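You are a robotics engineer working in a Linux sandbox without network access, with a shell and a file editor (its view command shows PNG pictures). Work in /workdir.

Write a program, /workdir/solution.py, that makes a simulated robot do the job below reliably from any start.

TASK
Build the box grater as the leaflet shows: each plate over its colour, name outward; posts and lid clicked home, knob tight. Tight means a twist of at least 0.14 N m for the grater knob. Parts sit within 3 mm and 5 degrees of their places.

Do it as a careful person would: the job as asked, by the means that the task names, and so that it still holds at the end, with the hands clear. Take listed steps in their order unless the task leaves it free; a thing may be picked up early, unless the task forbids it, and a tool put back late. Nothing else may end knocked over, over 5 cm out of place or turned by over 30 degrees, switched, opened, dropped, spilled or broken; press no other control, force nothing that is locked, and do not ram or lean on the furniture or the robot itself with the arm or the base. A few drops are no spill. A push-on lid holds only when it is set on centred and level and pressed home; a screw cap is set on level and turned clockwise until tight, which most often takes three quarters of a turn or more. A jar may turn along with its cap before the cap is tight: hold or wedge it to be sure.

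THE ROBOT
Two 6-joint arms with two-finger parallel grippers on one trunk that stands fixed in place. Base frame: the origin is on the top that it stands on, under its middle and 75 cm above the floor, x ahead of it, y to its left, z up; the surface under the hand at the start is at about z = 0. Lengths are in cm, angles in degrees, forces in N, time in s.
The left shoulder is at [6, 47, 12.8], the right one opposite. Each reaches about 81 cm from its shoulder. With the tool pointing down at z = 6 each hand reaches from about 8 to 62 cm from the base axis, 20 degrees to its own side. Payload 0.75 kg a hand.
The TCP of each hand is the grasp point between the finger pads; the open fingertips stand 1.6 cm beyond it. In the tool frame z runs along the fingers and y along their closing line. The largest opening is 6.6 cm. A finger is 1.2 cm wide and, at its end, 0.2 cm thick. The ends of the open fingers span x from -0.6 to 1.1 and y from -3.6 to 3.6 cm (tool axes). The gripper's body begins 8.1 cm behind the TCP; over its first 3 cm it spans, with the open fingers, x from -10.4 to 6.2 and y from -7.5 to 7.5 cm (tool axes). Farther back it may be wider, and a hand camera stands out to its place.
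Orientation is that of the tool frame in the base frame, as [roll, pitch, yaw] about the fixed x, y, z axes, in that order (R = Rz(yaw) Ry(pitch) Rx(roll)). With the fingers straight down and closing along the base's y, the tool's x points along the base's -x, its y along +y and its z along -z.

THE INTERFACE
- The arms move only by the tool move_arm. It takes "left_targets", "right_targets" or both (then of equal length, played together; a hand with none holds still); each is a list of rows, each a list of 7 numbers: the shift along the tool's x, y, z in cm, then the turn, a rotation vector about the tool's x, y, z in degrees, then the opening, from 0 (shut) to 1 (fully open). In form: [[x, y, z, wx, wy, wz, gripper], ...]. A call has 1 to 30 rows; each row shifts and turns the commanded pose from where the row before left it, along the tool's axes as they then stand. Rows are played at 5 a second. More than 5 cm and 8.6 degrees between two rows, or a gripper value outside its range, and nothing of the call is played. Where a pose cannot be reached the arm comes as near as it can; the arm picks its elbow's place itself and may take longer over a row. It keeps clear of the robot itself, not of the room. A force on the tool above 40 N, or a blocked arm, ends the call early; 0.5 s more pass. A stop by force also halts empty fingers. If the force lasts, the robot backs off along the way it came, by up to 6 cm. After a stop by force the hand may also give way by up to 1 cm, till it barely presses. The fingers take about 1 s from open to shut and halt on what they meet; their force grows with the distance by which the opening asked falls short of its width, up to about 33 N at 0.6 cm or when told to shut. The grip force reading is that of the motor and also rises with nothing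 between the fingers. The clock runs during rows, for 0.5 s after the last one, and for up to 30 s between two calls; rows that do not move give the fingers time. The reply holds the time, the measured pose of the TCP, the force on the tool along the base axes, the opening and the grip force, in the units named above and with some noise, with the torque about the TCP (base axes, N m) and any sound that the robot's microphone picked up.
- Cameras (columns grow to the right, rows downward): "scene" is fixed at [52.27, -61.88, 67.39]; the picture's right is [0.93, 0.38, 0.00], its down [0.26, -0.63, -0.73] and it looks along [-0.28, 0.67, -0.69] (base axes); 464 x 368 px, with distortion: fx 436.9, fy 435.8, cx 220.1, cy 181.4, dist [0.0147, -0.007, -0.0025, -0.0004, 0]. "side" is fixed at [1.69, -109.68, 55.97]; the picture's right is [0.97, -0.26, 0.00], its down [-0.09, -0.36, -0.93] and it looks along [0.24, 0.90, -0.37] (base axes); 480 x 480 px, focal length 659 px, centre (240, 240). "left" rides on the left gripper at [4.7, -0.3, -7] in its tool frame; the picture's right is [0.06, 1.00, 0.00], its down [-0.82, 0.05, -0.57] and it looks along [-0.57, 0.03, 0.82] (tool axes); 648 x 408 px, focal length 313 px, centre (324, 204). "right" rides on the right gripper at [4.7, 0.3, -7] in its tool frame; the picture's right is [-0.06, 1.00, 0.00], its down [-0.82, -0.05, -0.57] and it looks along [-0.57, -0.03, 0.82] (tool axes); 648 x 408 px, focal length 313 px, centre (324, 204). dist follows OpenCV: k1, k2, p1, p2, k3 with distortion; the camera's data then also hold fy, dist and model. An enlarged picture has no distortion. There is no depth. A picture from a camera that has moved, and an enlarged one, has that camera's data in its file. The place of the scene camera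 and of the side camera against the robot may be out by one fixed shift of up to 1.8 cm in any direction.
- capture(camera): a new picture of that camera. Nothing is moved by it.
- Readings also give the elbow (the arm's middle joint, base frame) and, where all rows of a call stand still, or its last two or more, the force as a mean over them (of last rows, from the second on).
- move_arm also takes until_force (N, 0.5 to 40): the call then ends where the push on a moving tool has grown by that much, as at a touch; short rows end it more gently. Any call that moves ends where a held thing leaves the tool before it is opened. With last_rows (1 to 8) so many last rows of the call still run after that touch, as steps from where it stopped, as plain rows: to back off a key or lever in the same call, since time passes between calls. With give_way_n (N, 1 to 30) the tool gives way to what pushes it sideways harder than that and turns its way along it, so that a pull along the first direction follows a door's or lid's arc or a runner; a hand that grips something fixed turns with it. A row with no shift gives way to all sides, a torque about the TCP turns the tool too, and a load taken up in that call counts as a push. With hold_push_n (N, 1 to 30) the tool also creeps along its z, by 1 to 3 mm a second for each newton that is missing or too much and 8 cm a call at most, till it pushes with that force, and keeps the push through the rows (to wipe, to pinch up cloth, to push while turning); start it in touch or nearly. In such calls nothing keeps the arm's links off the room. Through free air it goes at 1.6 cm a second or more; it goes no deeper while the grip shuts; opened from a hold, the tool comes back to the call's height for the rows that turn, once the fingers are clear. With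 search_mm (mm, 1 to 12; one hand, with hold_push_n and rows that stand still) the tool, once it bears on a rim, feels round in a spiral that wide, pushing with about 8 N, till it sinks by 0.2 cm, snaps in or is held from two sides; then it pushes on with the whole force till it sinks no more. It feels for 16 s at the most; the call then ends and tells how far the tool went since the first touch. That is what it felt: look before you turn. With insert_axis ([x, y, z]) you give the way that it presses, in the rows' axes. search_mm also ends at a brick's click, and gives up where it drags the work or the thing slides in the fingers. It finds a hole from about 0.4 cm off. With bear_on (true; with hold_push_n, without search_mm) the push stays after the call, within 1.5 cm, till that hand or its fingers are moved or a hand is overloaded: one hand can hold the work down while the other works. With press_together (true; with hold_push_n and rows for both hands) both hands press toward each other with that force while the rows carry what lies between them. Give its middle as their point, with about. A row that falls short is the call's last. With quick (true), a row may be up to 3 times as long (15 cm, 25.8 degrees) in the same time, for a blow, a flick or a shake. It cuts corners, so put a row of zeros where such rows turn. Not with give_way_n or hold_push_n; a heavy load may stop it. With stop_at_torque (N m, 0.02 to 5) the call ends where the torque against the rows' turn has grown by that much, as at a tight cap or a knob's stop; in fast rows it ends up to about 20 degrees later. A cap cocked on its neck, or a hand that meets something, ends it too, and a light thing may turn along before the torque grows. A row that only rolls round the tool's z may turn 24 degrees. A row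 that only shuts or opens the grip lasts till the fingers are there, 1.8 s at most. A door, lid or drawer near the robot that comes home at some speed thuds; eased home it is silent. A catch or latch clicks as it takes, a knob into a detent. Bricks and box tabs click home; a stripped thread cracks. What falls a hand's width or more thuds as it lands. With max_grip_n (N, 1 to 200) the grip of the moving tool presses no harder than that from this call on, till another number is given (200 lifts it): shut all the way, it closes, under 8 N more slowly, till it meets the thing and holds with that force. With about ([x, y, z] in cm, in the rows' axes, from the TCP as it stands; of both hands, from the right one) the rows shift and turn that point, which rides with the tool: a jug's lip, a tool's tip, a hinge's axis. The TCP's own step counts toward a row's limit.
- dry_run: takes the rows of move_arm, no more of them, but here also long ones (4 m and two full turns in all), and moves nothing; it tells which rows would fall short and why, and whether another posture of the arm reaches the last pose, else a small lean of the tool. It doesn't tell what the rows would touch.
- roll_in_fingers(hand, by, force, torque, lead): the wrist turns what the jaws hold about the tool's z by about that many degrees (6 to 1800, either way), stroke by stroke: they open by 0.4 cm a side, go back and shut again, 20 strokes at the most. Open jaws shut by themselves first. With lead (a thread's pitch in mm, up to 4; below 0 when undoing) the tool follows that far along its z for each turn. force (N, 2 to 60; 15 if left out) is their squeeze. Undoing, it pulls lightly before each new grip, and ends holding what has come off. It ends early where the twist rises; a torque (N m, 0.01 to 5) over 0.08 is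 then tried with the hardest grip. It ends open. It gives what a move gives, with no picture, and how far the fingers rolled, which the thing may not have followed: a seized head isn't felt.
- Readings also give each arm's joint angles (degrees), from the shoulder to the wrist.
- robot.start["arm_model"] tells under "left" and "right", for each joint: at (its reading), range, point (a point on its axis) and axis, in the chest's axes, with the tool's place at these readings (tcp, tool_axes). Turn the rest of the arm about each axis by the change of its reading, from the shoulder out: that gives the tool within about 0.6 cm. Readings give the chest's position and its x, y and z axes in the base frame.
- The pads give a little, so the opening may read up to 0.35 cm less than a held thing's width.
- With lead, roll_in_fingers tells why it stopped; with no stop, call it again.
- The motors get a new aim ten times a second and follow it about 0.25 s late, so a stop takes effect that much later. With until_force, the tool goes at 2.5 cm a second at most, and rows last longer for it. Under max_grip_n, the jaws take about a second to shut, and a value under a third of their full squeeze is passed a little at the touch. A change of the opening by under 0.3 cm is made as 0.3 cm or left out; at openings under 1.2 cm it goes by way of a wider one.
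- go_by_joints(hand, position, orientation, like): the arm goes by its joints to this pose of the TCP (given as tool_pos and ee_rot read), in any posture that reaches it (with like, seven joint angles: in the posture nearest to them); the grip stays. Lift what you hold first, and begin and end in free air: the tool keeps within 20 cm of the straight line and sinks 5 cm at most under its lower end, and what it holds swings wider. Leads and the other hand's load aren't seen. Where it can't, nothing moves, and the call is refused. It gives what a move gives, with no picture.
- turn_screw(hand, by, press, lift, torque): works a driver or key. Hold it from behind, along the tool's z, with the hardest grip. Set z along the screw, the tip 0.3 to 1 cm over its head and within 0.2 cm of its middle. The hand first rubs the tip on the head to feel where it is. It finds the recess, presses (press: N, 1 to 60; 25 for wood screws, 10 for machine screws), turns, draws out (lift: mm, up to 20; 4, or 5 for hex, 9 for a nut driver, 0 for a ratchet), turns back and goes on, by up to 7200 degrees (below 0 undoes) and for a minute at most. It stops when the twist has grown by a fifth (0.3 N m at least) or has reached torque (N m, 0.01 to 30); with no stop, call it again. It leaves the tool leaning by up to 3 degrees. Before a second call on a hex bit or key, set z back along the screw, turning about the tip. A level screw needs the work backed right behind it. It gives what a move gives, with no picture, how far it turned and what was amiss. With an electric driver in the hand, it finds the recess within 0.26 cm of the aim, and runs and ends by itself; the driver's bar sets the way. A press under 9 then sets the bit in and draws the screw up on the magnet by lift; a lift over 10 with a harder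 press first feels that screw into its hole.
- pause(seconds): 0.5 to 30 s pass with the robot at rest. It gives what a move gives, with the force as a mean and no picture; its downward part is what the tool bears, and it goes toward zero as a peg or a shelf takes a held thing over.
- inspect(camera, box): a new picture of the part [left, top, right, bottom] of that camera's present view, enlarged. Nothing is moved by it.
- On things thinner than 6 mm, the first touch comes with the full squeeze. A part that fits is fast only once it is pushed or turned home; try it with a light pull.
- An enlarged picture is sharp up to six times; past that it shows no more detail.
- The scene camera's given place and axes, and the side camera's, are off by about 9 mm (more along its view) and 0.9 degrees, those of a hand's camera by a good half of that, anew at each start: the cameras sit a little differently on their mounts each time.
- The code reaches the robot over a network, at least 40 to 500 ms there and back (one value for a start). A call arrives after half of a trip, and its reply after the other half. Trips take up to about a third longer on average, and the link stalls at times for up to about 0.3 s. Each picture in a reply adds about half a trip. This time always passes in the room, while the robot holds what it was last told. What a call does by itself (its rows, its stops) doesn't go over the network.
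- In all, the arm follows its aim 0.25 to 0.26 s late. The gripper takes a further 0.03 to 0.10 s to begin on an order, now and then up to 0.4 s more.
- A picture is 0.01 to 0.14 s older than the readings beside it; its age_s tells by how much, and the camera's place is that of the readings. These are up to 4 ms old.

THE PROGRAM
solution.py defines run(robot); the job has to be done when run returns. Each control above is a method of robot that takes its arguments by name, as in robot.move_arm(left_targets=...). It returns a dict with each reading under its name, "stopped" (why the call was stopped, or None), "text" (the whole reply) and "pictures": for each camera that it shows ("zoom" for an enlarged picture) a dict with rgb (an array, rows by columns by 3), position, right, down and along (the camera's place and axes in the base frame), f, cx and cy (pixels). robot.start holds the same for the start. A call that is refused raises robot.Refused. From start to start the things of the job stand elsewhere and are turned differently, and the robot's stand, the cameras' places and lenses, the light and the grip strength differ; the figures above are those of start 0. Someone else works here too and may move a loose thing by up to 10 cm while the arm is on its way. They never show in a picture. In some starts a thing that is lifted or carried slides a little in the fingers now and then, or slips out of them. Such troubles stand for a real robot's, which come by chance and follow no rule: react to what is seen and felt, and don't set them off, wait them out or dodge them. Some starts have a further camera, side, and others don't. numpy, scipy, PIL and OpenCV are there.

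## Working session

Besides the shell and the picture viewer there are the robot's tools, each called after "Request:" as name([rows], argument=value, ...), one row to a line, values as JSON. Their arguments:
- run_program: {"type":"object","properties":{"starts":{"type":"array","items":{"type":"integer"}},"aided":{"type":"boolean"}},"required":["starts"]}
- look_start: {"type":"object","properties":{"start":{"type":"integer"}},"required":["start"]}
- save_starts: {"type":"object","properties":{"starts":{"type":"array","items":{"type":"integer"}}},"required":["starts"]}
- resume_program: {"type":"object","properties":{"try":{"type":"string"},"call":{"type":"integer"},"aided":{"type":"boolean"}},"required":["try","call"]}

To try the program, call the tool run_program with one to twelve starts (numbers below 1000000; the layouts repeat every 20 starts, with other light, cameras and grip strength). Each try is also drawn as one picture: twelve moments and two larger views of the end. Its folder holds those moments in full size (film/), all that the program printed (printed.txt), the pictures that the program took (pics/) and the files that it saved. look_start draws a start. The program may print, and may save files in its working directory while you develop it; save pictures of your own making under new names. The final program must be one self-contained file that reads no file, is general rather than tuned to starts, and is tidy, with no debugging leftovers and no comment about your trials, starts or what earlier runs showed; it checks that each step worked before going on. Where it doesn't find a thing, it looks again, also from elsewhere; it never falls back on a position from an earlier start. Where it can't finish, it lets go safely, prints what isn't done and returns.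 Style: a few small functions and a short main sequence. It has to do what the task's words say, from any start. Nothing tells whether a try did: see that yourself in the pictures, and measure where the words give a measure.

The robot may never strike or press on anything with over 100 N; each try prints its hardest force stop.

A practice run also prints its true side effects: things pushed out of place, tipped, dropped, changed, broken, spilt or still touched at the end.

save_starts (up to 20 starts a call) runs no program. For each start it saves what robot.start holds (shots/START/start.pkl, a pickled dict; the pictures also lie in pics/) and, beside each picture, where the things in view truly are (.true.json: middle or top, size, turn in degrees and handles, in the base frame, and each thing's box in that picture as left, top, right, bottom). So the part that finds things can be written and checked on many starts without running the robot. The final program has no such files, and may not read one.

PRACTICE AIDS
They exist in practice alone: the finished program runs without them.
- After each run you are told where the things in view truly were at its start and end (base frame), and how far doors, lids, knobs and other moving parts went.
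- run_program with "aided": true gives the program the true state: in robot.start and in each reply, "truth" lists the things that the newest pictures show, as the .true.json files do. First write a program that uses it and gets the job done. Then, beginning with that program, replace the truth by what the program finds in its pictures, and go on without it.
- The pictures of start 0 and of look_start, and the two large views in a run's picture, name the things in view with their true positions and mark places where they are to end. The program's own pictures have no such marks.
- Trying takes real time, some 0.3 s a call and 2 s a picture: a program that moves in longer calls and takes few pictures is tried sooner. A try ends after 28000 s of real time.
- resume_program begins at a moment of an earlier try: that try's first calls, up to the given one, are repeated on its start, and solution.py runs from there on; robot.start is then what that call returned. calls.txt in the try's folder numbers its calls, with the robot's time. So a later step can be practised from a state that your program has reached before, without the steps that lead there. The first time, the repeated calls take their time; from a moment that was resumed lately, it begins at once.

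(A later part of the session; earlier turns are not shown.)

Request:
run_program(starts=[173,179,213,233,217,237,219,239,222,224,212,226])

```text
start 173: the program ran to its end; ended at 909 s after 425 calls; force stops 0; side effects: none; picture: runs/065_start173/film.png
truly, at the start (base frame, cm): grater base middle [26.2, -0.8, 1.5], turned -91.0 degrees; coarse grating plate middle [33.6, -20.8, 7.3], turned -91.0 degrees; medium grating plate middle [21.6, -20.6, 7.3], turned -91.0 degrees; fine grating plate middle [39.6, -20.9, 7.3], turned -91.0 degrees; zest grating plate middle [27.6, -20.7, 7.3], turned -91.0 degrees; grooved post middle [38.0, 27.1, 8.8], turned -90.0 degrees; grooved post middle [38.0, 22.1, 8.8], turned -90.0 degrees; grooved post middle [38.0, 17.1, 8.8], turned -90.0 degrees; grooved post middle [38.0, 12.1, 8.8], turned -90.0 degrees; grater lid middle [24.5, 15.6, 3.0], turned -90.0 degrees; grater knob middle [30.6, 38.8, 1.9], turned 17.0 degrees; grater frame board middle [29.5, 19.6, 1.4], turned -90.0 degrees; grater leaflet middle [55.8, 3.0, 13.3], turned -90.0 degrees; grater plate board middle [30.8, -24.7, 1.4], turned -91.0 degrees; checked towel middle [59.1, 45.4, 1.9], its own corners [[55.2, 55.6, 0.1], [49.9, 46.1, 0.1], [66.9, 40.1, 1.0], [67.2, 43.5, 0.1]], 22% lying open
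truly, at the end (base frame, cm): grater base middle [27.1, -3.2, 1.5], turned -73.0 degrees; coarse grating plate middle [22.8, -4.6, 9.5], turned -72.0 degrees; medium grating plate middle [28.4, -7.5, 9.5], turned 18.0 degrees; fine grating plate middle [31.3, -1.9, 9.5], turned 108.0 degrees; zest grating plate middle [25.7, 1.1, 9.5], turned -163.0 degrees; grooved post middle [24.1, -8.9, 9.4], turned -72.0 degrees; grooved post middle [32.7, -6.2, 9.4], turned -71.0 degrees; grooved post middle [21.4, -0.3, 9.4], turned -72.0 degrees; grooved post middle [30.0, 2.4, 9.4], turned -163.0 degrees; grater lid middle [27.1, -3.2, 18.8], turned 17.0 degrees; grater knob middle [27.1, -3.2, 21.7], turned 95.0 degrees; grater plate board middle [30.8, -24.7, 1.4], turned -91.0 degrees; grater frame board middle [29.4, 19.6, 1.4], turned -90.0 degrees; checked towel middle [59.1, 45.4, 1.9], its own corners [[55.2, 55.6, 0.1], [49.9, 46.1, 0.1], [66.9, 40.1, 1.0], [67.2, 43.5, 0.1]], 22% lying open; grater leaflet middle [55.8, 3.0, 13.3], turned -90.0 degrees
The grater is built.
[425 909s] END real 935 cpu 60

start 179: the program ran to its end; ended at 900 s after 442 calls; force stops 0; side effects: none; picture: runs/065_start179/film.png
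truly, at the start (base frame, cm): grater base middle [31.0, -2.0, 1.5], turned -90.0 degrees; coarse grating plate middle [38.7, -20.4, 7.3], turned -92.0 degrees; medium grating plate middle [26.7, -19.9, 7.3], turned -92.0 degrees; fine grating plate middle [44.7, -20.7, 7.3], turned -92.0 degrees; zest grating plate middle [32.7, -20.1, 7.3], turned -92.0 degrees; grooved post middle [43.0, 27.1, 8.8], turned -90.0 degrees; grooved post middle [43.0, 22.1, 8.8], turned -90.0 degrees; grooved post middle [43.0, 17.1, 8.8], turned -90.0 degrees; grooved post middle [43.0, 12.1, 8.8], turned -90.0 degrees; grater lid middle [29.6, 20.7, 3.0], turned 113.0 degrees; grater knob middle [41.9, 39.2, 1.9], turned 23.0 degrees; grater frame board middle [34.5, 19.6, 1.4], turned -90.0 degrees; grater plate board middle [35.8, -24.3, 1.4], turned -92.0 degrees; grater leaflet middle [61.7, 5.0, 13.3], turned -92.0 degrees
truly, at the end (base frame, cm): grater base middle [28.3, -4.4, 1.5], turned -88.0 degrees; coarse grating plate middle [23.7, -4.6, 9.5], turned -88.0 degrees; medium grating plate middle [28.5, -9.0, 9.5], turned 2.0 degrees; fine grating plate middle [32.9, -4.3, 9.5], turned 92.0 degrees; zest grating plate middle [28.2, 0.1, 9.5], turned -178.0 degrees; grooved post middle [23.9, -9.0, 9.4], turned -89.0 degrees; grooved post middle [32.9, -8.8, 9.4], turned -88.0 degrees; grooved post middle [23.7, 0.0, 9.4], turned -88.0 degrees; grooved post middle [32.7, 0.2, 9.4], turned -89.0 degrees; grater lid middle [28.3, -4.4, 18.8], turned -178.0 degrees; grater knob middle [28.3, -4.4, 21.7], turned -149.0 degrees; grater plate board middle [35.8, -24.3, 1.4], turned -92.0 degrees; grater frame board middle [34.5, 19.6, 1.4], turned -90.0 degrees
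The grater is built.
[442 900s] END real 910 cpu 60

start 213: the program ran to its end; ended at 1018 s after 495 calls; force stops 0; side effects: none; picture: runs/065_start213/film.png
truly, at the start (base frame, cm): grater base middle [26.2, -0.8, 1.5], turned -91.0 degrees; coarse grating plate middle [33.6, -20.8, 7.3], turned -91.0 degrees; medium grating plate middle [21.6, -20.6, 7.3], turned -91.0 degrees; fine grating plate middle [39.6, -20.9, 7.3], turned -91.0 degrees; zest grating plate middle [27.6, -20.7, 7.3], turned -91.0 degrees; grooved post middle [38.0, 27.1, 8.8], turned -90.0 degrees; grooved post middle [38.0, 22.1, 8.8], turned -90.0 degrees; grooved post middle [38.0, 17.1, 8.8], turned -90.0 degrees; grooved post middle [38.0, 12.1, 8.8], turned -90.0 degrees; grater lid middle [24.5, 15.6, 3.0], turned -90.0 degrees; grater knob middle [30.6, 38.8, 1.9], turned 17.0 degrees; grater leaflet middle [55.8, 3.0, 13.3], turned -90.0 degrees; grater plate board middle [30.8, -24.7, 1.4], turned -91.0 degrees; grater frame board middle [29.5, 19.6, 1.4], turned -90.0 degrees
truly, at the end (base frame, cm): grater base middle [29.2, -4.6, 1.5], turned -85.0 degrees; coarse grating plate middle [24.7, -5.0, 9.5], turned -85.0 degrees; medium grating plate middle [29.5, -9.1, 9.5], turned 5.0 degrees; fine grating plate middle [33.7, -4.2, 9.5], turned 95.0 degrees; zest grating plate middle [28.8, -0.1, 9.5], turned -175.0 degrees; grooved post middle [25.1, -9.5, 9.4], turned -85.0 degrees; grooved post middle [34.0, -8.7, 9.4], turned -85.0 degrees; grooved post middle [24.3, -0.5, 9.4], turned -85.0 degrees; grooved post middle [33.3, 0.3, 9.4], turned -85.0 degrees; grater lid middle [29.2, -4.6, 18.8], turned 4.0 degrees; grater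 knob middle [29.2, -4.6, 21.7], turned 81.0 degrees; grater plate board middle [30.8, -24.7, 1.4], turned -91.0 degrees; grater frame board middle [29.5, 19.6, 1.4], turned -90.0 degrees; checked towel middle [59.1, 45.4, 1.9], its own corners [[55.2, 55.6, 0.1], [49.9, 46.1, 0.1], [66.9, 40.1, 1.0], [67.2, 43.5, 0.1]], 22% lying open; grater leaflet middle [55.8, 3.0, 13.3], turned -90.0 degrees
[55 132s] TROUBLE place_base  Trouble('the base is not where it was')
[144 320s] TROUBLE install post Trouble('the post is not over its place')
[153 338s] TROUBLE install post Trouble('the post is not over its place')
[163 361s] TROUBLE install post Trouble('the post does not go in')
[339 707s] TROUBLE install lid Trouble('stopped in row 6 (left hand): the held thing left the tool; the commanded pose is now the measured one')
The grater is built.
[495 1018s] END real 1060 cpu 74

start 233: the program ran to its end; ended at 956 s after 422 calls; force stops 0; side effects: none; picture: runs/065_start233/film.png
truly, at the start (base frame, cm): grater base middle [26.2, -0.8, 1.5], turned -91.0 degrees; coarse grating plate middle [33.6, -20.8, 7.3], turned -91.0 degrees; medium grating plate middle [21.6, -20.6, 7.3], turned -91.0 degrees; fine grating plate middle [39.6, -20.9, 7.3], turned -91.0 degrees; zest grating plate middle [27.6, -20.7, 7.3], turned -91.0 degrees; grooved post middle [38.0, 27.1, 8.8], turned -90.0 degrees; grooved post middle [38.0, 22.1, 8.8], turned -90.0 degrees; grooved post middle [38.0, 17.1, 8.8], turned -90.0 degrees; grooved post middle [38.0, 12.1, 8.8], turned -90.0 degrees; grater lid middle [24.5, 15.6, 3.0], turned -90.0 degrees; grater knob middle [30.6, 38.8, 1.9], turned 17.0 degrees; grater frame board middle [29.5, 19.6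, 1.4], turned -90.0 degrees; grater leaflet middle [55.8, 3.0, 13.3], turned -90.0 degrees; grater plate board middle [30.8, -24.7, 1.4], turned -91.0 degrees; checked towel middle [59.1, 45.4, 1.9], its own corners [[55.2, 55.6, 0.1], [49.9, 46.1, 0.1], [66.9, 40.1, 1.0], [67.2, 43.5, 0.1]], 22% lying open
truly, at the end (base frame, cm): grater base middle [27.6, -4.0, 1.5], turned -69.0 degrees; coarse grating plate middle [23.4, -5.5, 9.5], turned -69.0 degrees; medium grating plate middle [29.2, -8.1, 9.5], turned 21.0 degrees; fine grating plate middle [31.7, -2.4, 9.5], turned 111.0 degrees; zest grating plate middle [25.9, 0.3, 9.5], turned -159.0 degrees; grooved post middle [25.0, -9.8, 9.4], turned -68.0 degrees; grooved post middle [33.4, -6.6, 9.4], turned -69.0 degrees; grooved post middle [21.8, -1.4, 9.4], turned -68.0 degrees; grooved post middle [30.2, 1.8, 9.4], turned -158.0 degrees; grater lid middle [27.6, -4.0, 18.8], turned 21.0 degrees; grater knob middle [27.6, -4.0, 21.7], turned 98.0 degrees; grater plate board middle [30.8, -24.7, 1.4], turned -91.0 degrees; grater frame board middle [29.5, 19.6, 1.4], turned -90.0 degrees; checked towel middle [59.1, 45.4, 1.9], its own corners [[55.2, 55.6, 0.1], [49.9, 46.1, 0.1], [66.9, 40.1, 1.0], [67.2, 43.5, 0.1]], 22% lying open; grater leaflet middle [55.8, 3.0, 13.3], turned -90.0 degrees
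The grater is built.
[422 956s] END real 986 cpu 62

start 217: the program ran to its end; ended at 976 s after 449 calls; force stops 0; side effects: none; picture: runs/065_start217/film.png
truly, at the start (base frame, cm): grater base middle [26.0, -2.0, 1.5], turned -90.0 degrees; coarse grating plate middle [34.3, -21.0, 7.3], turned -92.0 degrees; medium grating plate middle [22.3, -20.6, 7.3], turned -92.0 degrees; fine grating plate middle [40.3, -21.3, 7.3], turned -92.0 degrees; zest grating plate middle [28.3, -20.8, 7.3], turned -92.0 degrees; grooved post middle [38.0, 27.1, 8.8], turned -90.0 degrees; grooved post middle [38.0, 22.1, 8.8], turned -90.0 degrees; grooved post middle [38.0, 17.1, 8.8], turned -90.0 degrees; grooved post middle [38.0, 12.1, 8.8], turned -90.0 degrees; grater lid middle [25.7, 19.0, 3.0], turned -14.0 degrees; grater knob middle [19.3, 36.0, 1.9], turned 111.0 degrees; grater frame board middle [29.5, 19.6, 1.4], turned -90.0 degrees; grater plate board middle [31.4, -24.9, 1.4], turned -92.0 degrees; grater leaflet middle [56.9, -1.7, 13.3], turned -90.0 degrees
truly, at the end (base frame, cm): grater base middle [26.3, -3.3, 1.5], turned -79.0 degrees; coarse grating plate middle [21.9, -4.2, 9.5], turned -79.0 degrees; medium grating plate middle [27.2, -7.8, 9.5], turned 11.0 degrees; fine grating plate middle [30.8, -2.4, 9.5], turned 101.0 degrees; zest grating plate middle [25.5, 1.2, 9.5], turned -169.0 degrees; grooved post middle [22.8, -8.6, 9.4], turned -79.0 degrees; grooved post middle [31.6, -6.9, 9.4], turned -79.0 degrees; grooved post middle [21.1, 0.3, 9.4], turned -79.0 degrees; grooved post middle [29.9, 2.0, 9.4], turned -168.0 degrees; grater lid middle [26.3, -3.3, 18.8], turned 11.0 degrees; grater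 knob middle [26.3, -3.3, 21.7], turned -74.0 degrees; grater plate board middle [31.4, -24.9, 1.4], turned -92.0 degrees; grater frame board middle [29.5, 19.6, 1.4], turned -90.0 degrees; checked towel middle [59.1, 45.4, 1.9], its own corners [[55.2, 55.6, 0.1], [49.8, 46.1, 0.1], [66.9, 40.1, 1.0], [67.2, 43.5, 0.1]], 22% lying open; grater leaflet middle [56.9, -1.7, 13.3], turned -90.0 degrees
[299 657s] TROUBLE install lid Trouble('stopped in row 6 (left hand): the held thing left the tool; the commanded pose is now the measured one')
The grater is built.
[449 976s] END real 981 cpu 62

start 237: the program ran to its end; ended at 1034 s after 421 calls; force stops 0; side effects: none; picture: runs/065_start237/film.png
truly, at the start (base frame, cm): grater base middle [26.0, -2.0, 1.5], turned -90.0 degrees; coarse grating plate middle [34.3, -21.0, 7.3], turned -92.0 degrees; medium grating plate middle [22.3, -20.6, 7.3], turned -92.0 degrees; fine grating plate middle [40.3, -21.3, 7.3], turned -92.0 degrees; zest grating plate middle [28.3, -20.8, 7.3], turned -92.0 degrees; grooved post middle [38.0, 27.1, 8.8], turned -90.0 degrees; grooved post middle [38.0, 22.1, 8.8], turned -90.0 degrees; grooved post middle [38.0, 17.1, 8.8], turned -90.0 degrees; grooved post middle [38.0, 12.1, 8.8], turned -90.0 degrees; grater lid middle [25.7, 19.0, 3.0], turned -14.0 degrees; grater knob middle [19.3, 36.0, 1.9], turned 111.0 degrees; grater frame board middle [29.5, 19.6, 1.4], turned -90.0 degrees; grater plate board middle [31.4, -24.9, 1.4], turned -92.0 degrees; grater leaflet middle [56.9, -1.8, 13.3], turned -90.0 degrees
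truly, at the end (base frame, cm): grater base middle [27.2, -5.0, 1.5], turned -92.0 degrees; coarse grating plate middle [22.7, -4.8, 9.5], turned -92.0 degrees; medium grating plate middle [27.1, -9.5, 9.5], turned -2.0 degrees; fine grating plate middle [31.8, -5.1, 9.5], turned 88.0 degrees; zest grating plate middle [27.4, -0.4, 9.5], turned 178.0 degrees; grooved post middle [22.5, -9.3, 9.4], turned -92.0 degrees; grooved post middle [31.5, -9.6, 9.4], turned -93.0 degrees; grooved post middle [22.9, -0.3, 9.4], turned -92.0 degrees; grooved post middle [31.9, -0.7, 9.4], turned -92.0 degrees; grater lid middle [27.2, -5.0, 18.8], turned 88.0 degrees; grater knob middle [27.2, -5.0, 21.7], turned -71.0 degrees; grater plate board middle [31.4, -24.9, 1.4], turned -92.0 degrees; grater frame board middle [29.5, 19.6, 1.4], turned -90.0 degrees; checked towel middle [59.1, 45.4, 1.9], its own corners [[55.2, 55.6, 0.1], [49.9, 46.1, 0.1], [66.9, 40.1, 1.0], [67.2, 43.5, 0.1]], 22% lying open; grater leaflet middle [56.9, -1.8, 13.3], turned -90.0 degrees
The grater is built.
[421 1033s] END real 1013 cpu 60

start 219: the program ran to its end; ended at 940 s after 467 calls; force stops 0; side effects: none; picture: runs/065_start219/film.png
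truly, at the start (base frame, cm): grater base middle [31.0, -2.0, 1.5], turned -90.0 degrees; coarse grating plate middle [38.7, -20.4, 7.3], turned -92.0 degrees; medium grating plate middle [26.7, -19.9, 7.3], turned -92.0 degrees; fine grating plate middle [44.7, -20.7, 7.3], turned -92.0 degrees; zest grating plate middle [32.7, -20.1, 7.3], turned -92.0 degrees; grooved post middle [43.0, 27.1, 8.8], turned -90.0 degrees; grooved post middle [43.0, 22.1, 8.8], turned -90.0 degrees; grooved post middle [43.0, 17.1, 8.8], turned -90.0 degrees; grooved post middle [43.0, 12.1, 8.8], turned -90.0 degrees; grater lid middle [29.6, 20.7, 3.0], turned 113.0 degrees; grater knob middle [41.9, 39.2, 1.9], turned 23.0 degrees; grater frame board middle [34.5, 19.6, 1.4], turned -90.0 degrees; grater plate board middle [35.8, -24.3, 1.4], turned -92.0 degrees; grater leaflet middle [61.7, 5.0, 13.3], turned -92.0 degrees
truly, at the end (base frame, cm): grater base middle [28.0, -4.5, 1.5], turned -84.0 degrees; coarse grating plate middle [23.6, -5.0, 9.5], turned -85.0 degrees; medium grating plate middle [28.5, -9.0, 9.5], turned 6.0 degrees; fine grating plate middle [32.5, -4.1, 9.5], turned 96.0 degrees; zest grating plate middle [27.6, 0.0, 9.5], turned -174.0 degrees; grooved post middle [24.0, -9.4, 9.4], turned -83.0 degrees; grooved post middle [33.0, -8.5, 9.4], turned -84.0 degrees; grooved post middle [23.1, -0.5, 9.4], turned -83.0 degrees; grooved post middle [32.1, 0.4, 9.4], turned -84.0 degrees; grater lid middle [28.0, -4.5, 18.8], turned -174.0 degrees; grater knob middle [28.0, -4.5, 21.7], turned -131.0 degrees; grater plate board middle [35.8, -24.3, 1.4], turned -92.0 degrees; grater frame board middle [34.5, 19.6, 1.4], turned -90.0 degrees
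[302 614s] TROUBLE install red plate Trouble('the red plate does not go in')
The grater is built.
[467 940s] END real 959 cpu 60

start 239: the program ran to its end; ended at 948 s after 410 calls; force stops 0; side effects: none; picture: runs/065_start239/film.png
truly, at the start (base frame, cm): grater base middle [31.0, -2.0, 1.5], turned -90.0 degrees; coarse grating plate middle [38.7, -20.4, 7.3], turned -92.0 degrees; medium grating plate middle [26.7, -19.9, 7.3], turned -92.0 degrees; fine grating plate middle [44.7, -20.7, 7.3], turned -92.0 degrees; zest grating plate middle [32.7, -20.1, 7.3], turned -92.0 degrees; grooved post middle [43.0, 27.1, 8.8], turned -90.0 degrees; grooved post middle [43.0, 22.1, 8.8], turned -90.0 degrees; grooved post middle [43.0, 17.1, 8.8], turned -90.0 degrees; grooved post middle [43.0, 12.1, 8.8], turned -90.0 degrees; grater lid middle [29.6, 20.7, 3.0], turned 113.0 degrees; grater knob middle [41.9, 39.2, 1.9], turned 23.0 degrees; grater frame board middle [34.5, 19.6, 1.4], turned -90.0 degrees; grater plate board middle [35.8, -24.3, 1.4], turned -92.0 degrees; grater leaflet middle [61.7, 5.0, 13.3], turned -92.0 degrees
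truly, at the end (base frame, cm): grater base middle [27.8, -4.6, 1.5], turned -95.0 degrees; coarse grating plate middle [23.3, -4.3, 9.5], turned -94.0 degrees; medium grating plate middle [27.4, -9.2, 9.5], turned -5.0 degrees; fine grating plate middle [32.4, -5.0, 9.5], turned 86.0 degrees; zest grating plate middle [28.2, -0.1, 9.5], turned 175.0 degrees; grooved post middle [23.0, -8.7, 9.4], turned -95.0 degrees; grooved post middle [32.0, -9.5, 9.4], turned -94.0 degrees; grooved post middle [23.7, 0.2, 9.4], turned -94.0 degrees; grater lid middle [27.8, -4.6, 18.8], turned 175.0 degrees; grater knob middle [27.8, -4.6, 21.7], turned -122.0 degrees; grater plate board middle [35.8, -24.3, 1.4], turned -92.0 degrees; grater frame board middle [34.5, 19.6, 1.4], turned -90.0 degrees
The grater is built.
[410 947s] END real 942 cpu 57

start 222: the program ran to its end; ended at 1145 s after 444 calls; force stops 0; side effects: none; picture: runs/065_start222/film.png
truly, at the start (base frame, cm): grater base middle [26.0, -7.0, 1.5], turned -90.0 degrees; coarse grating plate middle [32.5, -26.5, 7.3], turned -87.0 degrees; medium grating plate middle [20.6, -27.2, 7.3], turned -87.0 degrees; fine grating plate middle [38.5, -26.2, 7.3], turned -87.0 degrees; zest grating plate middle [26.6, -26.8, 7.3], turned -87.0 degrees; grooved post middle [38.0, 22.1, 8.8], turned -90.0 degrees; grooved post middle [38.0, 17.1, 8.8], turned -90.0 degrees; grooved post middle [38.0, 12.1, 8.8], turned -90.0 degrees; grooved post middle [38.0, 7.1, 8.8], turned -90.0 degrees; grater lid middle [24.5, 10.6, 3.0], turned -90.0 degrees; grater knob middle [11.6, 32.8, 1.9], turned -150.0 degrees; grater frame board middle [29.5, 14.6, 1.4], turned -90.0 degrees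; grater plate board middle [30.0, -30.7, 1.4], turned -87.0 degrees; grater leaflet middle [56.5, -4.1, 13.3], turned -89.0 degrees; checked towel middle [59.1, 40.4, 1.9], its own corners [[55.2, 50.6, 0.1], [49.9, 41.1, 0.1], [66.9, 35.1, 1.0], [67.2, 38.5, 0.1]], 22% lying open
truly, at the end (base frame, cm): grater base middle [26.1, -7.1, 1.5], turned -93.0 degrees; coarse grating plate middle [21.5, -6.9, 9.5], turned -93.0 degrees; medium grating plate middle [25.8, -11.5, 9.5], turned -2.0 degrees; fine grating plate middle [30.6, -7.2, 9.5], turned 87.0 degrees; zest grating plate middle [26.4, -2.5, 9.5], turned 177.0 degrees; grooved post middle [21.3, -11.3, 9.4], turned -92.0 degrees; grooved post middle [30.3, -11.8, 9.4], turned -93.0 degrees; grooved post middle [21.8, -2.3, 9.4], turned -92.0 degrees; grooved post middle [30.8, -2.8, 9.4], turned -93.0 degrees; grater lid middle [26.1, -7.1, 18.8], turned -3.0 degrees; grater knob middle [26.1, -7.1, 21.7], turned 88.0 degrees; grater plate board middle [30.0, -30.7, 1.4], turned -87.0 degrees; grater frame board middle [29.5, 14.6, 1.4], turned -90.0 degrees; checked towel middle [59.1, 40.4, 1.9], its own corners [[55.2, 50.6, 0.1], [49.9, 41.1, 0.1], [66.9, 35.1, 1.0], [67.2, 38.5, 0.1]], 22% lying open; grater leaflet middle [56.5, -4.1, 13.3], turned -89.0 degrees
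[121 330s] TROUBLE install post Trouble('the post does not go in')
[131 358s] TROUBLE install post Trouble('the post does not go in')
[297 758s] TROUBLE install lid Trouble('the lid is not where it was')
The grater is built.
[444 1145s] END real 1122 cpu 82

start 224: the program ran to its end; ended at 967 s after 470 calls; force stops 0; side effects: none; picture: runs/065_start224/film.png
truly, at the start (base frame, cm): grater base middle [31.8, -5.8, 1.5], turned -88.0 degrees; coarse grating plate middle [37.9, -26.2, 7.3], turned -93.0 degrees; medium grating plate middle [25.9, -25.6, 7.3], turned -93.0 degrees; fine grating plate middle [43.9, -26.4, 7.3], turned -93.0 degrees; zest grating plate middle [31.9, -25.9, 7.3], turned -93.0 degrees; grooved post middle [42.7, 22.3, 8.8], turned -89.0 degrees; grooved post middle [42.7, 17.3, 8.8], turned -89.0 degrees; grooved post middle [42.8, 12.3, 8.8], turned -89.0 degrees; grooved post middle [42.8, 7.3, 8.8], turned -89.0 degrees; grater lid middle [29.3, 10.6, 3.0], turned -89.0 degrees; grater knob middle [40.4, 34.8, 1.9], turned 104.0 degrees; grater frame board middle [34.3, 14.7, 1.4], turned -89.0 degrees; grater plate board middle [35.0, -30.0, 1.4], turned -93.0 degrees; grater leaflet middle [61.7, -10.6, 13.3], turned -92.0 degrees
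truly, at the end (base frame, cm): grater base middle [31.8, -6.7, 1.5], turned -89.0 degrees; coarse grating plate middle [27.3, -6.7, 9.5], turned -89.0 degrees; medium grating plate middle [31.9, -11.2, 9.5], turned 1.0 degrees; fine grating plate middle [36.3, -6.6, 9.5], turned 92.0 degrees; zest grating plate middle [31.7, -2.1, 9.5], turned -179.0 degrees; grooved post middle [27.4, -11.3, 9.4], turned -89.0 degrees; grooved post middle [36.4, -11.1, 9.4], turned -89.0 degrees; grooved post middle [27.2, -2.3, 9.4], turned -89.0 degrees; grooved post middle [36.2, -2.1, 9.4], turned -89.0 degrees; grater lid middle [31.8, -6.7, 18.8], turned -89.0 degrees; grater knob middle [31.8, -6.7, 21.7], turned 124.0 degrees; grater plate board middle [35.0, -30.0, 1.4], turned -93.0 degrees; grater frame board middle [34.2, 14.7, 1.4], turned -89.0 degrees; grater leaflet middle [61.7, -10.6, 13.3], turned -92.0 degrees; checked towel middle [64.1, 40.4, 1.9], its own corners [[60.2, 50.6, 0.1], [54.8, 41.1, 0.1], [71.9, 35.1, 1.0], [72.2, 38.5, 0.1]], 22% lying open
[202 436s] TROUBLE install blue plate Trouble('the blue plate does not go in')
The grater is built.
[470 967s] END real 996 cpu 61

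start 212: the program ran to its end; ended at 873 s after 423 calls; force stops 0; side effects: none; picture: runs/065_start212/film.png
truly, at the start (base frame, cm): grater base middle [33.3, -6.3, 1.5], turned -89.0 degrees; coarse grating plate middle [37.6, -25.6, 7.3], turned -89.0 degrees; medium grating plate middle [25.6, -25.8, 7.3], turned -89.0 degrees; fine grating plate middle [43.6, -25.5, 7.3], turned -89.0 degrees; zest grating plate middle [31.6, -25.7, 7.3], turned -89.0 degrees; grooved post middle [43.0, 22.1, 8.8], turned -90.0 degrees; grooved post middle [43.0, 17.1, 8.8], turned -90.0 degrees; grooved post middle [43.0, 12.1, 8.8], turned -90.0 degrees; grooved post middle [43.0, 7.1, 8.8], turned -90.0 degrees; grater lid middle [32.6, 11.7, 3.0], turned 169.0 degrees; grater knob middle [31.1, 25.8, 2.7], turned -151.0 degrees; grater frame board middle [34.5, 14.6, 1.4], turned -90.0 degrees; grater plate board middle [35.0, -29.7, 1.4], turned -89.0 degrees; grater leaflet middle [60.3, -1.5, 13.3], turned -92.0 degrees
truly, at the end (base frame, cm): grater base middle [32.9, -6.6, 1.5], turned -92.0 degrees; coarse grating plate middle [28.5, -6.5, 9.5], turned -92.0 degrees; medium grating plate middle [32.8, -11.1, 9.5], turned -2.0 degrees; fine grating plate middle [37.4, -6.7, 9.5], turned 88.0 degrees; zest grating plate middle [33.1, -2.0, 9.5], turned 178.0 degrees; grooved post middle [28.3, -10.9, 9.4], turned -92.0 degrees; grooved post middle [37.3, -11.2, 9.4], turned -92.0 degrees; grooved post middle [28.6, -1.9, 9.4], turned -91.0 degrees; grooved post middle [37.6, -2.2, 9.4], turned -92.0 degrees; grater lid middle [32.9, -6.6, 18.8], turned 178.0 degrees; grater knob middle [32.9, -6.6, 21.7], turned -94.0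 degrees; grater plate board middle [35.0, -29.7, 1.4], turned -89.0 degrees; grater frame board middle [34.3, 14.7, 1.4], turned -90.0 degrees; checked towel middle [64.1, 40.4, 1.9], its own corners [[60.2, 50.6, 0.1], [54.9, 41.1, 0.1], [71.9, 35.1, 1.0], [72.2, 38.5, 0.1]], 22% lying open
The grater is built.
[423 873s] END real 903 cpu 59

start 226: the program ran to its end; ended at 913 s after 422 calls; force stops 0; side effects: none; picture: runs/065_start226/film.png
truly, at the start (base frame, cm): grater base middle [33.4, -6.2, 1.5], turned -89.0 degrees; coarse grating plate middle [37.2, -24.6, 7.3], turned -90.0 degrees; medium grating plate middle [25.2, -24.6, 7.3], turned -90.0 degrees; fine grating plate middle [43.2, -24.6, 7.3], turned -90.0 degrees; zest grating plate middle [31.2, -24.6, 7.3], turned -90.0 degrees; grooved post middle [43.5, 22.5, 8.8], turned -90.0 degrees; grooved post middle [43.6, 17.5, 8.8], turned -90.0 degrees; grooved post middle [43.6, 12.5, 8.8], turned -90.0 degrees; grooved post middle [43.6, 7.5, 8.8], turned -90.0 degrees; grater lid middle [30.1, 10.9, 3.0], turned -90.0 degrees; grater knob middle [37.6, 26.3, 2.7], turned -7.0 degrees; grater frame board middle [35.1, 14.9, 1.4], turned -90.0 degrees; grater plate board middle [34.5, -28.6, 1.4], turned -90.0 degrees; grater leaflet middle [63.1, -3.8, 13.3], turned -90.0 degrees
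truly, at the end (base frame, cm): grater base middle [32.1, -8.2, 1.5], turned -97.0 degrees; coarse grating plate middle [27.6, -7.7, 9.5], turned -97.0 degrees; medium grating plate middle [31.5, -12.7, 9.5], turned -7.0 degrees; fine grating plate middle [36.6, -8.8, 9.5], turned 83.0 degrees; zest grating plate middle [32.7, -3.8, 9.5], turned 173.0 degrees; grooved post middle [27.0, -12.1, 9.4], turned -97.0 degrees; grooved post middle [36.0, -13.3, 9.4], turned -97.0 degrees; grooved post middle [28.2, -3.2, 9.4], turned -97.0 degrees; grooved post middle [37.1, -4.3, 9.4], turned -96.0 degrees; grater lid middle [32.1, -8.2, 18.8], turned -7.0 degrees; grater knob middle [32.1, -8.2, 21.7], turned -134.0 degrees; grater plate board middle [34.5, -28.6, 1.4], turned -90.0 degrees; grater frame board middle [35.1, 14.9, 1.4], turned -90.0 degrees; checked towel middle [64.1, 40.4, 1.9], its own corners [[60.2, 50.6, 0.1], [54.8, 41.1, 0.1], [71.9, 35.1, 1.0], [72.2, 38.5, 0.1]], 22% lying open
The grater is built.
[422 913s] END real 923 cpu 62
```

```bash
cd /workdir/runs; for r in 065_start213 065_start217 063_start178; do echo == $r; grep -n -B8 -A14 "left the tool" $r/log.txt | cut -c1-190; done
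```

```text
== 065_start213
255-[323 675s]   push [-0.04  0.08 -0.03 -0.1   0.24 -0.03] -0.0 z 10.37
256-[324 677s]   push [-0.04  0.07  0.1   0.01  0.06  0.  ] -0.0 z 4.5
257-[325 679s]   push [-0.05  0.08  0.26 -0.28  0.27  0.17] -2.0 z 3.06
258-[329 685s]   fit confirm plate [77] [ 0.2   0.17  0.38  0.7  -1.32  0.7 ] 1.0 30 at [25.2  -6.16  3.44]
259-[329 685s] STEP 12 install lid
260-[330 689s]  take lid left z [-0.71  0.01 -0.71] x [ 0.71 -0.   -0.71]
261-[334 698s]   fit confirm lid [78] [-0.24  0.01  0.12 -0.15 -0.58  0.15] 0.88 64 at [24.85 15.52  0.83]
262-[337 702s]   gap 2.45 grip 25.8
263:[339 707s]    ! ['stopped in row 6 (left hand): the held thing left the tool; the commanded pose is now the measured one']
264:[339 707s] TROUBLE install lid Trouble('stopped in row 6 (left hand): the held thing left the tool; the commanded pose is now the measured one')
265-[346 722s]   fallen lid [79, 80] [25.8  17.09  0.7 ] -> [25.37 15.17  1.37] z [-0.   -0.01  1.  ] 31.5 0.2
266-[350 729s]   fallen lid [81, 82] [25.37 15.17  1.37] -> [25.42 15.21  1.47] z [-0.   -0.01  1.  ] 48.7 0.2
267-[350 729s]  take lid left z [-0.69 -0.14 -0.71] x [ 0.69  0.15 -0.71]
268-[353 737s]   fit confirm lid [83] [-0.21  0.03  0.04 -0.41 -0.24  0.32] 0.88 65 at [25.21 15.2   0.81]
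269-[357 744s]   gap 2.45 grip 25.8
270-[360 752s]   fit measure lid [84] [ 0.12  0.04 -0.12 -0.14 -0.67 -0.03] 0.91 58 at [29.47 -5.2  20.09]
271-[360 752s]   fit measure lid [84] [ 0.11  0.04 -0.12 -0.19 -0.68 -0.12] 0.91 57 at [29.46 -5.21 20.09]
272-[360 752s]   fit measure lid [84] [  0.93   0.04   0.01  -0.17 -15.65  -0.12] 0.91 57 at [29.46 -5.21 20.09]
273-[360 752s]   fit measure lid [84] [-0.69  0.05 -0.05 -0.11 14.23  0.08] 0.91 57 at [29.46 -5.19 20.1 ]
274-[360 752s]   fit measure lid [84] [  1.69   0.04   0.36  -0.14 -30.6   -0.11] 0.91 57 at [29.47 -5.2  20.09]
275-[360 752s]   fit measure lid [84] [ 0.2   0.06  1.1   1.21  3.51 -0.5 ] 0.53 17 at [29.27 -4.19 21.68]
276-[360 752s]   held [ 0.14 -0.05  0.03 -0.08  0.67  0.12]
277-[363 759s]   fit watch grater [85] [ 0.24  0.2   0.17 -0.08  0.07 -0.7 ] 0.92 147 at [29.93 -4.85  0.17]
278-[365 764s]   fit watch grater [86] [ 0.23  0.17 -0.11 -0.26  0.05 -0.32] 0.94 171 at [29.92 -4.88 -0.11]
== 065_start217
201-[284 627s]   push [-0.08  0.04 -0.04  0.05  0.12  0.07] -0.0 z 10.36
202-[285 630s]   push [-0.07  0.17 -0.    0.12 -0.13 -0.03] -0.0 z 4.4
203-[286 632s]   push [-0.13  0.16  0.3   0.03 -0.02 -0.01] -2.0 z 3.1
204-[290 636s]   fit confirm plate [66] [ 0.27  0.3   0.4   0.76 -0.26  0.43] 0.94 17 at [23.31 -5.41  3.49]
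205-[290 636s] STEP 12 install lid
206-[291 642s]  take lid left z [-0.7  -0.01 -0.71] x [ 0.71 -0.   -0.7 ]
207-[295 650s]   fit confirm lid [67] [ 0.03  0.25  0.21 -0.03 -0.88  0.48] 0.88 64 at [26.24 19.22  0.75]
208-[298 655s]   gap 2.45 grip 32.8
209:[299 657s]    ! ['stopped in row 6 (left hand): the held thing left the tool; the commanded pose is now the measured one']
210:[299 657s] TROUBLE install lid Trouble('stopped in row 6 (left hand): the held thing left the tool; the commanded pose is now the measured one')
211-[306 673s]   fallen lid [68, 69] [26.08 19.37  0.7 ] -> [26.13 19.34  1.5 ] z [-0.01 -0.    1.  ] 36.8 0.2
212-[310 680s]   fallen lid [70, 71] [26.13 19.34  1.5 ] -> [26.17 19.39  1.51] z [-0. -0.  1.] 40.0 0.2
213-[310 680s]  take lid left z [-0.7  -0.05 -0.71] x [ 0.71  0.06 -0.7 ]
214-[313 688s]   fit confirm lid [72] [-0.04  0.17 -0.05 -0.2  -0.12  0.16] 0.86 64 at [26.   19.39  0.75]
215-[323 704s]   gap 2.45 grip 32.4
216-[326 711s]   fit measure lid [73] [-0.17  0.14 -0.09  1.49  0.81  0.32] 0.95 55 at [27.31 -3.74 20.27]
217-[326 711s]   fit measure lid [73] [-0.17  0.13 -0.09  1.54  0.88  0.58] 0.94 54 at [27.32 -3.73 20.27]
218-[326 711s]   fit measure lid [73] [  0.04  -0.65  -0.03 -12.67  -2.85   0.74] 0.94 54 at [27.31 -3.74 20.28]
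219-[326 711s]   fit measure lid [73] [-0.17  0.69  1.53  3.92  1.22 -0.03] 0.8 41 at [27.13 -3.68 21.76]
220-[326 711s]   fit measure lid [73] [-0.   -0.31  0.9   0.22  1.89  0.25] 0.8 54 at [26.76 -4.07 21.4 ]
221-[326 711s]   fit measure lid [73] [ 0. -0.  0.  0.  0.  0.] 0 4 at [28.61 -2.63 20.77]
222-[326 711s]   held [ 0.    0.11  0.13 -0.51 -1.65  0.05]
223-[329 718s]   fit watch grater [74] [ 0.    0.    0.34 -0.43  0.02 -0.03] 0.98 53 at [27.48 -3.31  0.34]
224-[331 722s]   fit watch grater [75] [ 0.02  0.25 -0.03  0.1   0.27  0.14] 1.0 118 at [27.41 -3.07 -0.03]
== 063_start178
185-[252 568s]   push [-0.02 -0.08 -0.05  0.01 -0.03  0.15] -0.0 z 10.35
186-[253 571s]   push [ 0.01 -0.08  0.04 -0.14  0.01  0.33] -0.0 z 4.44
187-[254 573s]   push [-0.01 -0.    0.25  0.03  0.01 -0.04] -2.0 z 3.05
188-[258 578s]   fit confirm plate [63] [ 0.24 -0.08  0.43 -1.77 -0.41  0.41] 1.0 28 at [ 26.05 -11.85   3.48]
189-[258 578s] STEP 12 install lid
190-[259 583s]  take lid left z [-0.57 -0.29 -0.77] x [ 0.71  0.3  -0.64]
191-[262 590s]   fit confirm lid [64] [-0.16 -0.2   0.09 -0.59 -0.76  0.22] 0.91 68 at [20.12  6.91  0.71]
192-[265 596s]   gap 2.44 grip 33.0
193:[267 600s]    ! ['stopped in row 6 (left hand): the held thing left the tool; the commanded pose is now the measured one']
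194:[267 600s] TROUBLE install lid Trouble('stopped in row 6 (left hand): the held thing left the tool; the commanded pose is now the measured one')
195-[274 616s]   fallen lid [65, 66] [24.5  5.4  0.7] -> [21.48  5.14  1.31] z [-0.01 -0.01  1.  ] 33.5 15.3
196-[278 639s]   fallen lid [67, 68] [21.48  5.14  1.31] -> [21.45  5.18  1.54] z [-0.   -0.01  1.  ] 42.0 8.0
197-[278 639s]  take lid left z [-0.69 -0.14 -0.71] x [ 0.69  0.16 -0.7 ]
198-[281 655s]   fit confirm lid [69] [ 0.02 -0.27 -0.01  0.22 -0.95  0.14] 0.89 64 at [21.19  5.1   0.83]
199-[285 663s]   gap 2.44 grip 32.8
200-[288 672s]   fit measure lid [70] [ 0.08  0.03  0.04  0.91 -0.16  0.07] 0.93 59 at [ 30.86 -11.93  20.33]
201-[288 672s]   fit measure lid [70] [ 0.09  0.04  0.04  1.02 -0.29 -0.25] 0.97 59 at [ 30.87 -11.92  20.33]
202-[288 672s]   fit measure lid [70] [ 0.08  0.8   0.14 15.62 -0.38  0.11] 0.95 60 at [ 30.86 -11.96  20.33]
203-[288 672s]   fit measure lid [70] [  0.08  -0.76   0.14 -13.93  -0.23  -0.3 ] 0.95 59 at [ 30.86 -11.92  20.33]
204-[288 672s]   fit measure lid [70] [ 0.06  1.16 -0.57  3.99 -0.3   0.02] 0.72 60 at [ 30.82 -12.81  19.63]
205-[288 672s]   fit measure lid [70] [ 0.02 -1.64  0.52 -2.75  0.38  0.13] 0.61 44 at [ 30.81 -12.06  20.34]
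206-[288 672s]   held [-0.04  0.07 -0.01 -0.15  0.91  0.06]
207-[291 678s]   fit watch grater [71] [-0.1   0.    0.1  -0.35 -0.02  0.06] 0.98 99 at [ 30.68 -11.97   0.1 ]
208-[293 683s]   fit watch grater [72] [-0.07  0.16  0.07 -0.14  0.32 -0.06] 0.98 135 at [ 30.72 -11.81   0.07]
```

```bash
cd /workdir/runs; grep -l "left the tool" 0[56]*/log.txt | while read f; do grep -H "left the tool" $f | cut -c1-150; done; echo; sed -n '/STEP 5 /,/STEP 6 /p' 065_start213/log.txt | cut -c1-170 | head -70
```

```text
055_start31/log.txt:[109 266s]    ! ['stopped in row 6 (left hand): the held thing left the tool; the commanded pose is now the measured one']
055_start31/log.txt:[109 266s] TROUBLE install post Trouble('stopped in row 6 (left hand): the held thing left the tool; the commanded pose is now the
055_start31/log.txt:[133 339s]    ! ['stopped in row 10 (left hand): the held thing left the tool; the commanded pose is now the measured one']
055_start31/log.txt:[133 339s] TROUBLE install post Trouble('stopped in row 10 (left hand): the held thing left the tool; the commanded pose is now th
057_start13/log.txt:[187 459s]    ! ['stopped in row 13 (left hand): the held thing left the tool; the commanded pose is now the measured one']
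057_start13/log.txt:[187 459s] TROUBLE in recover Trouble('stopped in row 13 (left hand): the held thing left the tool; the commanded pose is now the 
057_start8/log.txt:[359 1164s]    ! ['heard: thud', 'stopped in row 11 (right hand): the held thing left the tool; the commanded pose is now the measu
060_start10/log.txt:[97 189s]    ! ['stopped in row 3 (left hand): the held thing left the tool; the commanded pose is now the measured one']
060_start10/log.txt:[97 189s] trouble stopped in row 3 (left hand): the held thing left the tool; the commanded pose is now the measured one
062_start131/log.txt:[86 249s]    ! ['stopped in row 8 (right hand): the held thing left the tool; the commanded pose is now the measured one']
062_start131/log.txt:[86 249s] TROUBLE install post Trouble('stopped in row 8 (right hand): the held thing left the tool; the commanded pose is now th
063_start178/log.txt:[267 600s]    ! ['stopped in row 6 (left hand): the held thing left the tool; the commanded pose is now the measured one']
063_start178/log.txt:[267 600s] TROUBLE install lid Trouble('stopped in row 6 (left hand): the held thing left the tool; the commanded pose is now the
064_start173/log.txt:[427 965s]    ! ['heard: thud', 'stopped in row 1 (left hand): the held thing left the tool; the commanded pose is now the measur
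064_start173/log.txt:[427 965s] TROUBLE in recover Trouble('stopped in row 1 (left hand): the held thing left the tool; the commanded pose is now the 
065_start213/log.txt:[339 707s]    ! ['stopped in row 6 (left hand): the held thing left the tool; the commanded pose is now the measured one']
065_start213/log.txt:[339 707s] TROUBLE install lid Trouble('stopped in row 6 (left hand): the held thing left the tool; the commanded pose is now the
065_start217/log.txt:[299 657s]    ! ['stopped in row 6 (left hand): the held thing left the tool; the commanded pose is now the measured one']
065_start217/log.txt:[299 657s] TROUBLE install lid Trouble('stopped in row 6 (left hand): the held thing left the tool; the commanded pose is now the

[105 236s] STEP 5 install post
[105 236s]  take post left z [-0.   -0.64 -0.77] x [ 0.01  0.77 -0.64]
[108 243s]   fit confirm post [34] [-0.08  0.01 -0.   -0.2  -0.06 -0.42] 1.0 51 at [38.66 21.88  0.8 ]
[111 248s]   gap 1.7 grip 26.1
[114 256s]   fit measure post [35] [ 0.01  0.05 -0.    0.88 -0.31 -0.  ] 1.0 31 at [34.82 -8.6   6.02]
[114 256s]   held [-0.06 -0.04  0.05 -0.24  0.88  0.2 ]
[117 262s]   fit watch grater [36] [ 0.1  -0.02 -0.02 -0.1  -0.16  1.03] 0.88 126 at [29.91 -5.02 -0.02]
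[119 267s]   fit watch grater [37] [ 0.19  0.1  -0.04 -0.06 -0.02  0.81] 0.95 76 at [29.98 -4.89 -0.04]
[119 267s]   fit align post [36, 37] [-0.01 -0.19  0.05 -1.16  0.04 -0.  ] 0.93 173 at [35.06 -8.72  4.13]
[119 267s]   fit align post [36, 37] [-0.01 -0.19  0.05 -1.15  0.03 -0.  ] 0.93 173 at [35.07 -8.71  4.13]
[119 267s]   fit align post [36, 37] [-0.01  2.01  0.27 13.84  0.02  0.  ] 0.93 173 at [35.06 -8.71  4.13]
[119 267s]   fit align post [36, 37] [ -0.01  -2.36   0.41 -16.15   0.02  -0.  ] 0.93 173 at [35.07 -8.71  4.13]
[119 267s]   fit align post [36, 37] [ 0.21  2.76  0.4  20.69 -1.2  -0.02] 0.73 168 at [ 35.53 -10.12   4.22]
[119 267s]   fit align post [36, 37] [ -0.16  -3.44   1.12 -21.76   1.5   -0.01] 0.68 182 at [34.76 -7.85  4.43]
[119 267s]   held [-0.04 -0.01 -0.02  0.03 -1.16 -0.02]
[123 279s]   guide -3.0 [ 0.13  0.19 -0.12]
[124 280s]   guide -10.0 [ 0.16 -0.16  0.29]
[125 282s]    ! ['heard: snap']
[125 282s]   guide -16.0 [ 0.2  -0.09  0.18]
[129 287s]   fit confirm post [38] [-0.11  0.24  0.01  0.63  0.07 -3.59] 1.0 64 at [35.22 -8.46  1.49]
[129 287s] STEP 6 install post
```

```bash
cd /workdir/runs; sed -n '/STEP 6 /,/STEP 7 /p' 065_start213/log.txt | cut -c1-150 | head -75
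```

```text
[129 287s] STEP 6 install post
[129 287s]  take post left z [-0.   -0.64 -0.77] x [ 0.01  0.77 -0.64]
[132 293s]   fit confirm post [39] [-0.04  0.04  0.02  0.29 -0.12 -1.27] 1.0 51 at [38.66 16.92  0.82]
[135 298s]   gap 1.7 grip 26.2
[138 305s]   fit measure post [40] [-0.07  0.07  0.   -1.51  0.51  0.  ] 1.0 31 at [24.84 -1.45  6.1 ]
[138 305s]   held [ 0.23  0.01 -0.19  0.39 -1.51 -0.33]
[141 311s]   fit watch grater [41] [-0.04  0.06 -0.07 -0.09 -0.01 -0.16] 1.0 94 at [29.86 -4.96 -0.07]
[143 315s]   fit watch grater [42] [ 0.04  0.1  -0.03 -0.07  0.03 -0.25] 0.95 119 at [29.93 -4.91 -0.03]
[143 315s]   fit align post [41, 42] [-0.17  0.45 -0.15  0.42 -0.11  0.  ] 0.8 161 at [24.66 -1.62  5.34]
[143 315s]   fit align post [41, 42] [-0.17  0.44 -0.16  0.39 -0.11  0.  ] 0.8 161 at [24.66 -1.63  5.34]
[143 315s]   fit align post [41, 42] [-0.18  2.65  0.29 15.31 -0.04 -0.  ] 0.8 161 at [24.66 -1.64  5.31]
[143 315s]   fit align post [41, 42] [ -0.17  -1.82  -0.06 -14.58  -0.08  -0.  ] 0.79 160 at [24.66 -1.62  5.33]
[143 315s]   fit align post [41, 42] [ 0.41  3.06  0.59 21.75 -2.98 -0.01] 0.72 163 at [25.59 -3.26  5.54]
[143 315s]   fit align post [41, 42] [ -0.41  -3.65  -0.24 -20.23   2.89  -0.01] 0.6 169 at [24.3  -0.98  4.72]
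[143 315s]   held [ 0.4  -0.19 -0.12 -0.09  0.42  0.07]
[144 320s] TROUBLE install post Trouble('the post is not over its place')
[147 323s]   fit measure post [43] [ 0.15 -0.07 -0.01 -0.25 -0.03 -0.  ] 1.0 30 at [24.74 -1.47  5.79]
[147 323s]   held [-0.02  0.14  0.03 -0.02 -0.25  0.01]
[150 329s]   fit watch grater [44] [ 0.02 -0.01 -0.07 -0.11 -0.02  0.02] 0.99 93 at [29.88 -4.97 -0.07]
[152 333s]   fit watch grater [45] [ 0.08  0.03 -0.03 -0.09  0.04 -0.09] 0.96 118 at [29.93 -4.92 -0.03]
[152 333s]   fit align post [44, 45] [-0.17  0.47  0.    2.74 -0.03 -0.  ] 0.78 160 at [24.56 -1.45  5.03]
[152 333s]   fit align post [44, 45] [-0.16  0.47  0.88  2.98 -0.08 -0.  ] 0.77 137 at [24.55 -1.43  5.9 ]
[152 333s]   fit align post [44, 45] [-0.17  2.67  0.59 17.76 -0.03 -0.01] 0.78 160 at [24.56 -1.45  5.03]
[152 333s]   fit align post [44, 45] [ -0.17  -2.32  -2.36 -12.23  -0.04  -0.  ] 0.92 146 at [24.56 -1.4   2.61]
[152 333s]   fit align post [44, 45] [ 0.01  0.59  1.2  -6.33  0.6  -0.  ] 0.5 76 at [25.43 -5.08  6.71]
[152 333s]   fit align post [44, 45] [ -0.17  -4.01   0.59 -27.24  -0.     0.  ] 0.79 160 at [24.56 -1.45  5.02]
[152 333s]   held [ 1.67 -0.19  1.81 -0.08  2.77 -0.02]
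[153 338s] TROUBLE install post Trouble('the post is not over its place')
[155 340s]   fit measure post [46] [ 0.26 -0.1  -0.01 -0.41 -0.51  0.  ] 1.0 25 at [24.68 -1.29  4.24]
[155 340s]   held [-0.01  0.16  0.02 -0.39 -0.41  0.34]
[158 346s]   fit watch grater [47] [ 0.    0.   -0.05 -0.11 -0.    0.03] 0.99 94 at [29.88 -4.97 -0.05]
[160 350s]   fit watch grater [48] [ 0.07  0.05 -0.01 -0.04  0.01 -0.14] 0.95 119 at [29.94 -4.91 -0.01]
[160 350s]   fit align post [47, 48] [-0.11 -0.28  0.22 -1.5   0.06  0.  ] 0.96 160 at [24.53 -1.6   3.9 ]
[160 350s]   fit align post [47, 48] [-0.11 -0.28  0.22 -1.5   0.06  0.  ] 0.96 160 at [24.53 -1.61  3.9 ]
[160 350s]   fit align post [47, 48] [-0.1   2.53  0.69 13.49  0.04 -0.  ] 0.96 160 at [24.53 -1.61  3.9 ]
[160 350s]   fit align post [47, 48] [ -0.11  -3.12   0.48 -16.48   0.06   0.  ] 0.96 160 at [24.53 -1.6   3.9 ]
[160 350s]   fit align post [47, 48] [ 0.24  3.72  0.98 10.5  -2.57 -0.05] 0.66 105 at [25.17 -3.18  3.81]
[160 350s]   fit align post [47, 48] [ -0.65  -4.28   0.66 -21.75   3.13   0.01] 0.63 161 at [23.67 -0.02  3.95]
[160 350s]   held [-0.14 -0.1  -0.18  0.04 -1.5  -0.03]
[163 361s]   guide -3.0 [ 0.14 -0.65  1.13]
[163 361s] TROUBLE install post Trouble('the post does not go in')
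[165 363s]   fit measure post [49] [ 0.12  0.01  0.01  1.   -0.12  0.  ] 1.0 26 at [24.81 -2.01  4.69]
[165 363s]   held [-0.14  0.1   0.12 -0.09  1.    0.07]
[168 369s]   fit watch grater [50] [-0.01  0.01 -0.06 -0.11 -0.01 -0.03] 0.99 94 at [29.87 -4.96 -0.06]
[170 373s]   fit watch grater [51] [ 0.07  0.03 -0.   -0.08  0.01 -0.17] 0.97 120 at [29.94 -4.93 -0.  ]
[170 373s]   fit align post [50, 51] [-0.19  0.79  0.13  3.76  0.5   0.  ] 0.95 161 at [24.08 -0.56  4.01]
[170 373s]   fit align post [50, 51] [-0.19  0.79  0.13  3.77  0.5   0.  ] 0.95 161 at [24.08 -0.56  4.01]
[170 373s]   fit align post [50, 51] [-0.18  3.53  0.83 18.77  0.47  0.  ] 0.95 162 at [24.08 -0.56  4.01]
[170 373s]   fit align post [50, 51] [ -0.19  -2.04   0.16 -11.22   0.51  -0.  ] 0.95 162 at [24.08 -0.56  4.01]
[170 373s]   fit align post [50, 51] [ 1.01  2.7   0.36 17.68 -4.72 -0.  ] 0.6 163 at [25.96 -4.06  4.04]
[170 373s]   fit align post [50, 51] [  0.02  -4.71   0.41 -24.26  -0.97   0.01] 0.72 161 at [24.23 -0.21  3.59]
[170 373s]   held [ 0.01 -0.1  -0.1   0.37  3.76 -0.34]
[174 386s]   guide -3.0 [-0.02  0.02 -0.2 ]
[175 387s]   guide -10.0 [ 0.14 -0.22  0.23]
[176 389s]   guide -16.0 [-0.22  0.33 -0.26]
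[177 390s]   guide -21.0 [-0.02  0.05 -0.38]
[178 392s]    ! ['heard: snap']
[178 392s]   guide -25.0 [-0.15  0.8  -0.81]
[182 397s]   fit confirm post [52] [ 0.08 -0.44  0.95 -0.32  0.04 -0.92] 1.0 53 at [24.62 -1.02  1.43]
[182 397s] STEP 7 install post
```

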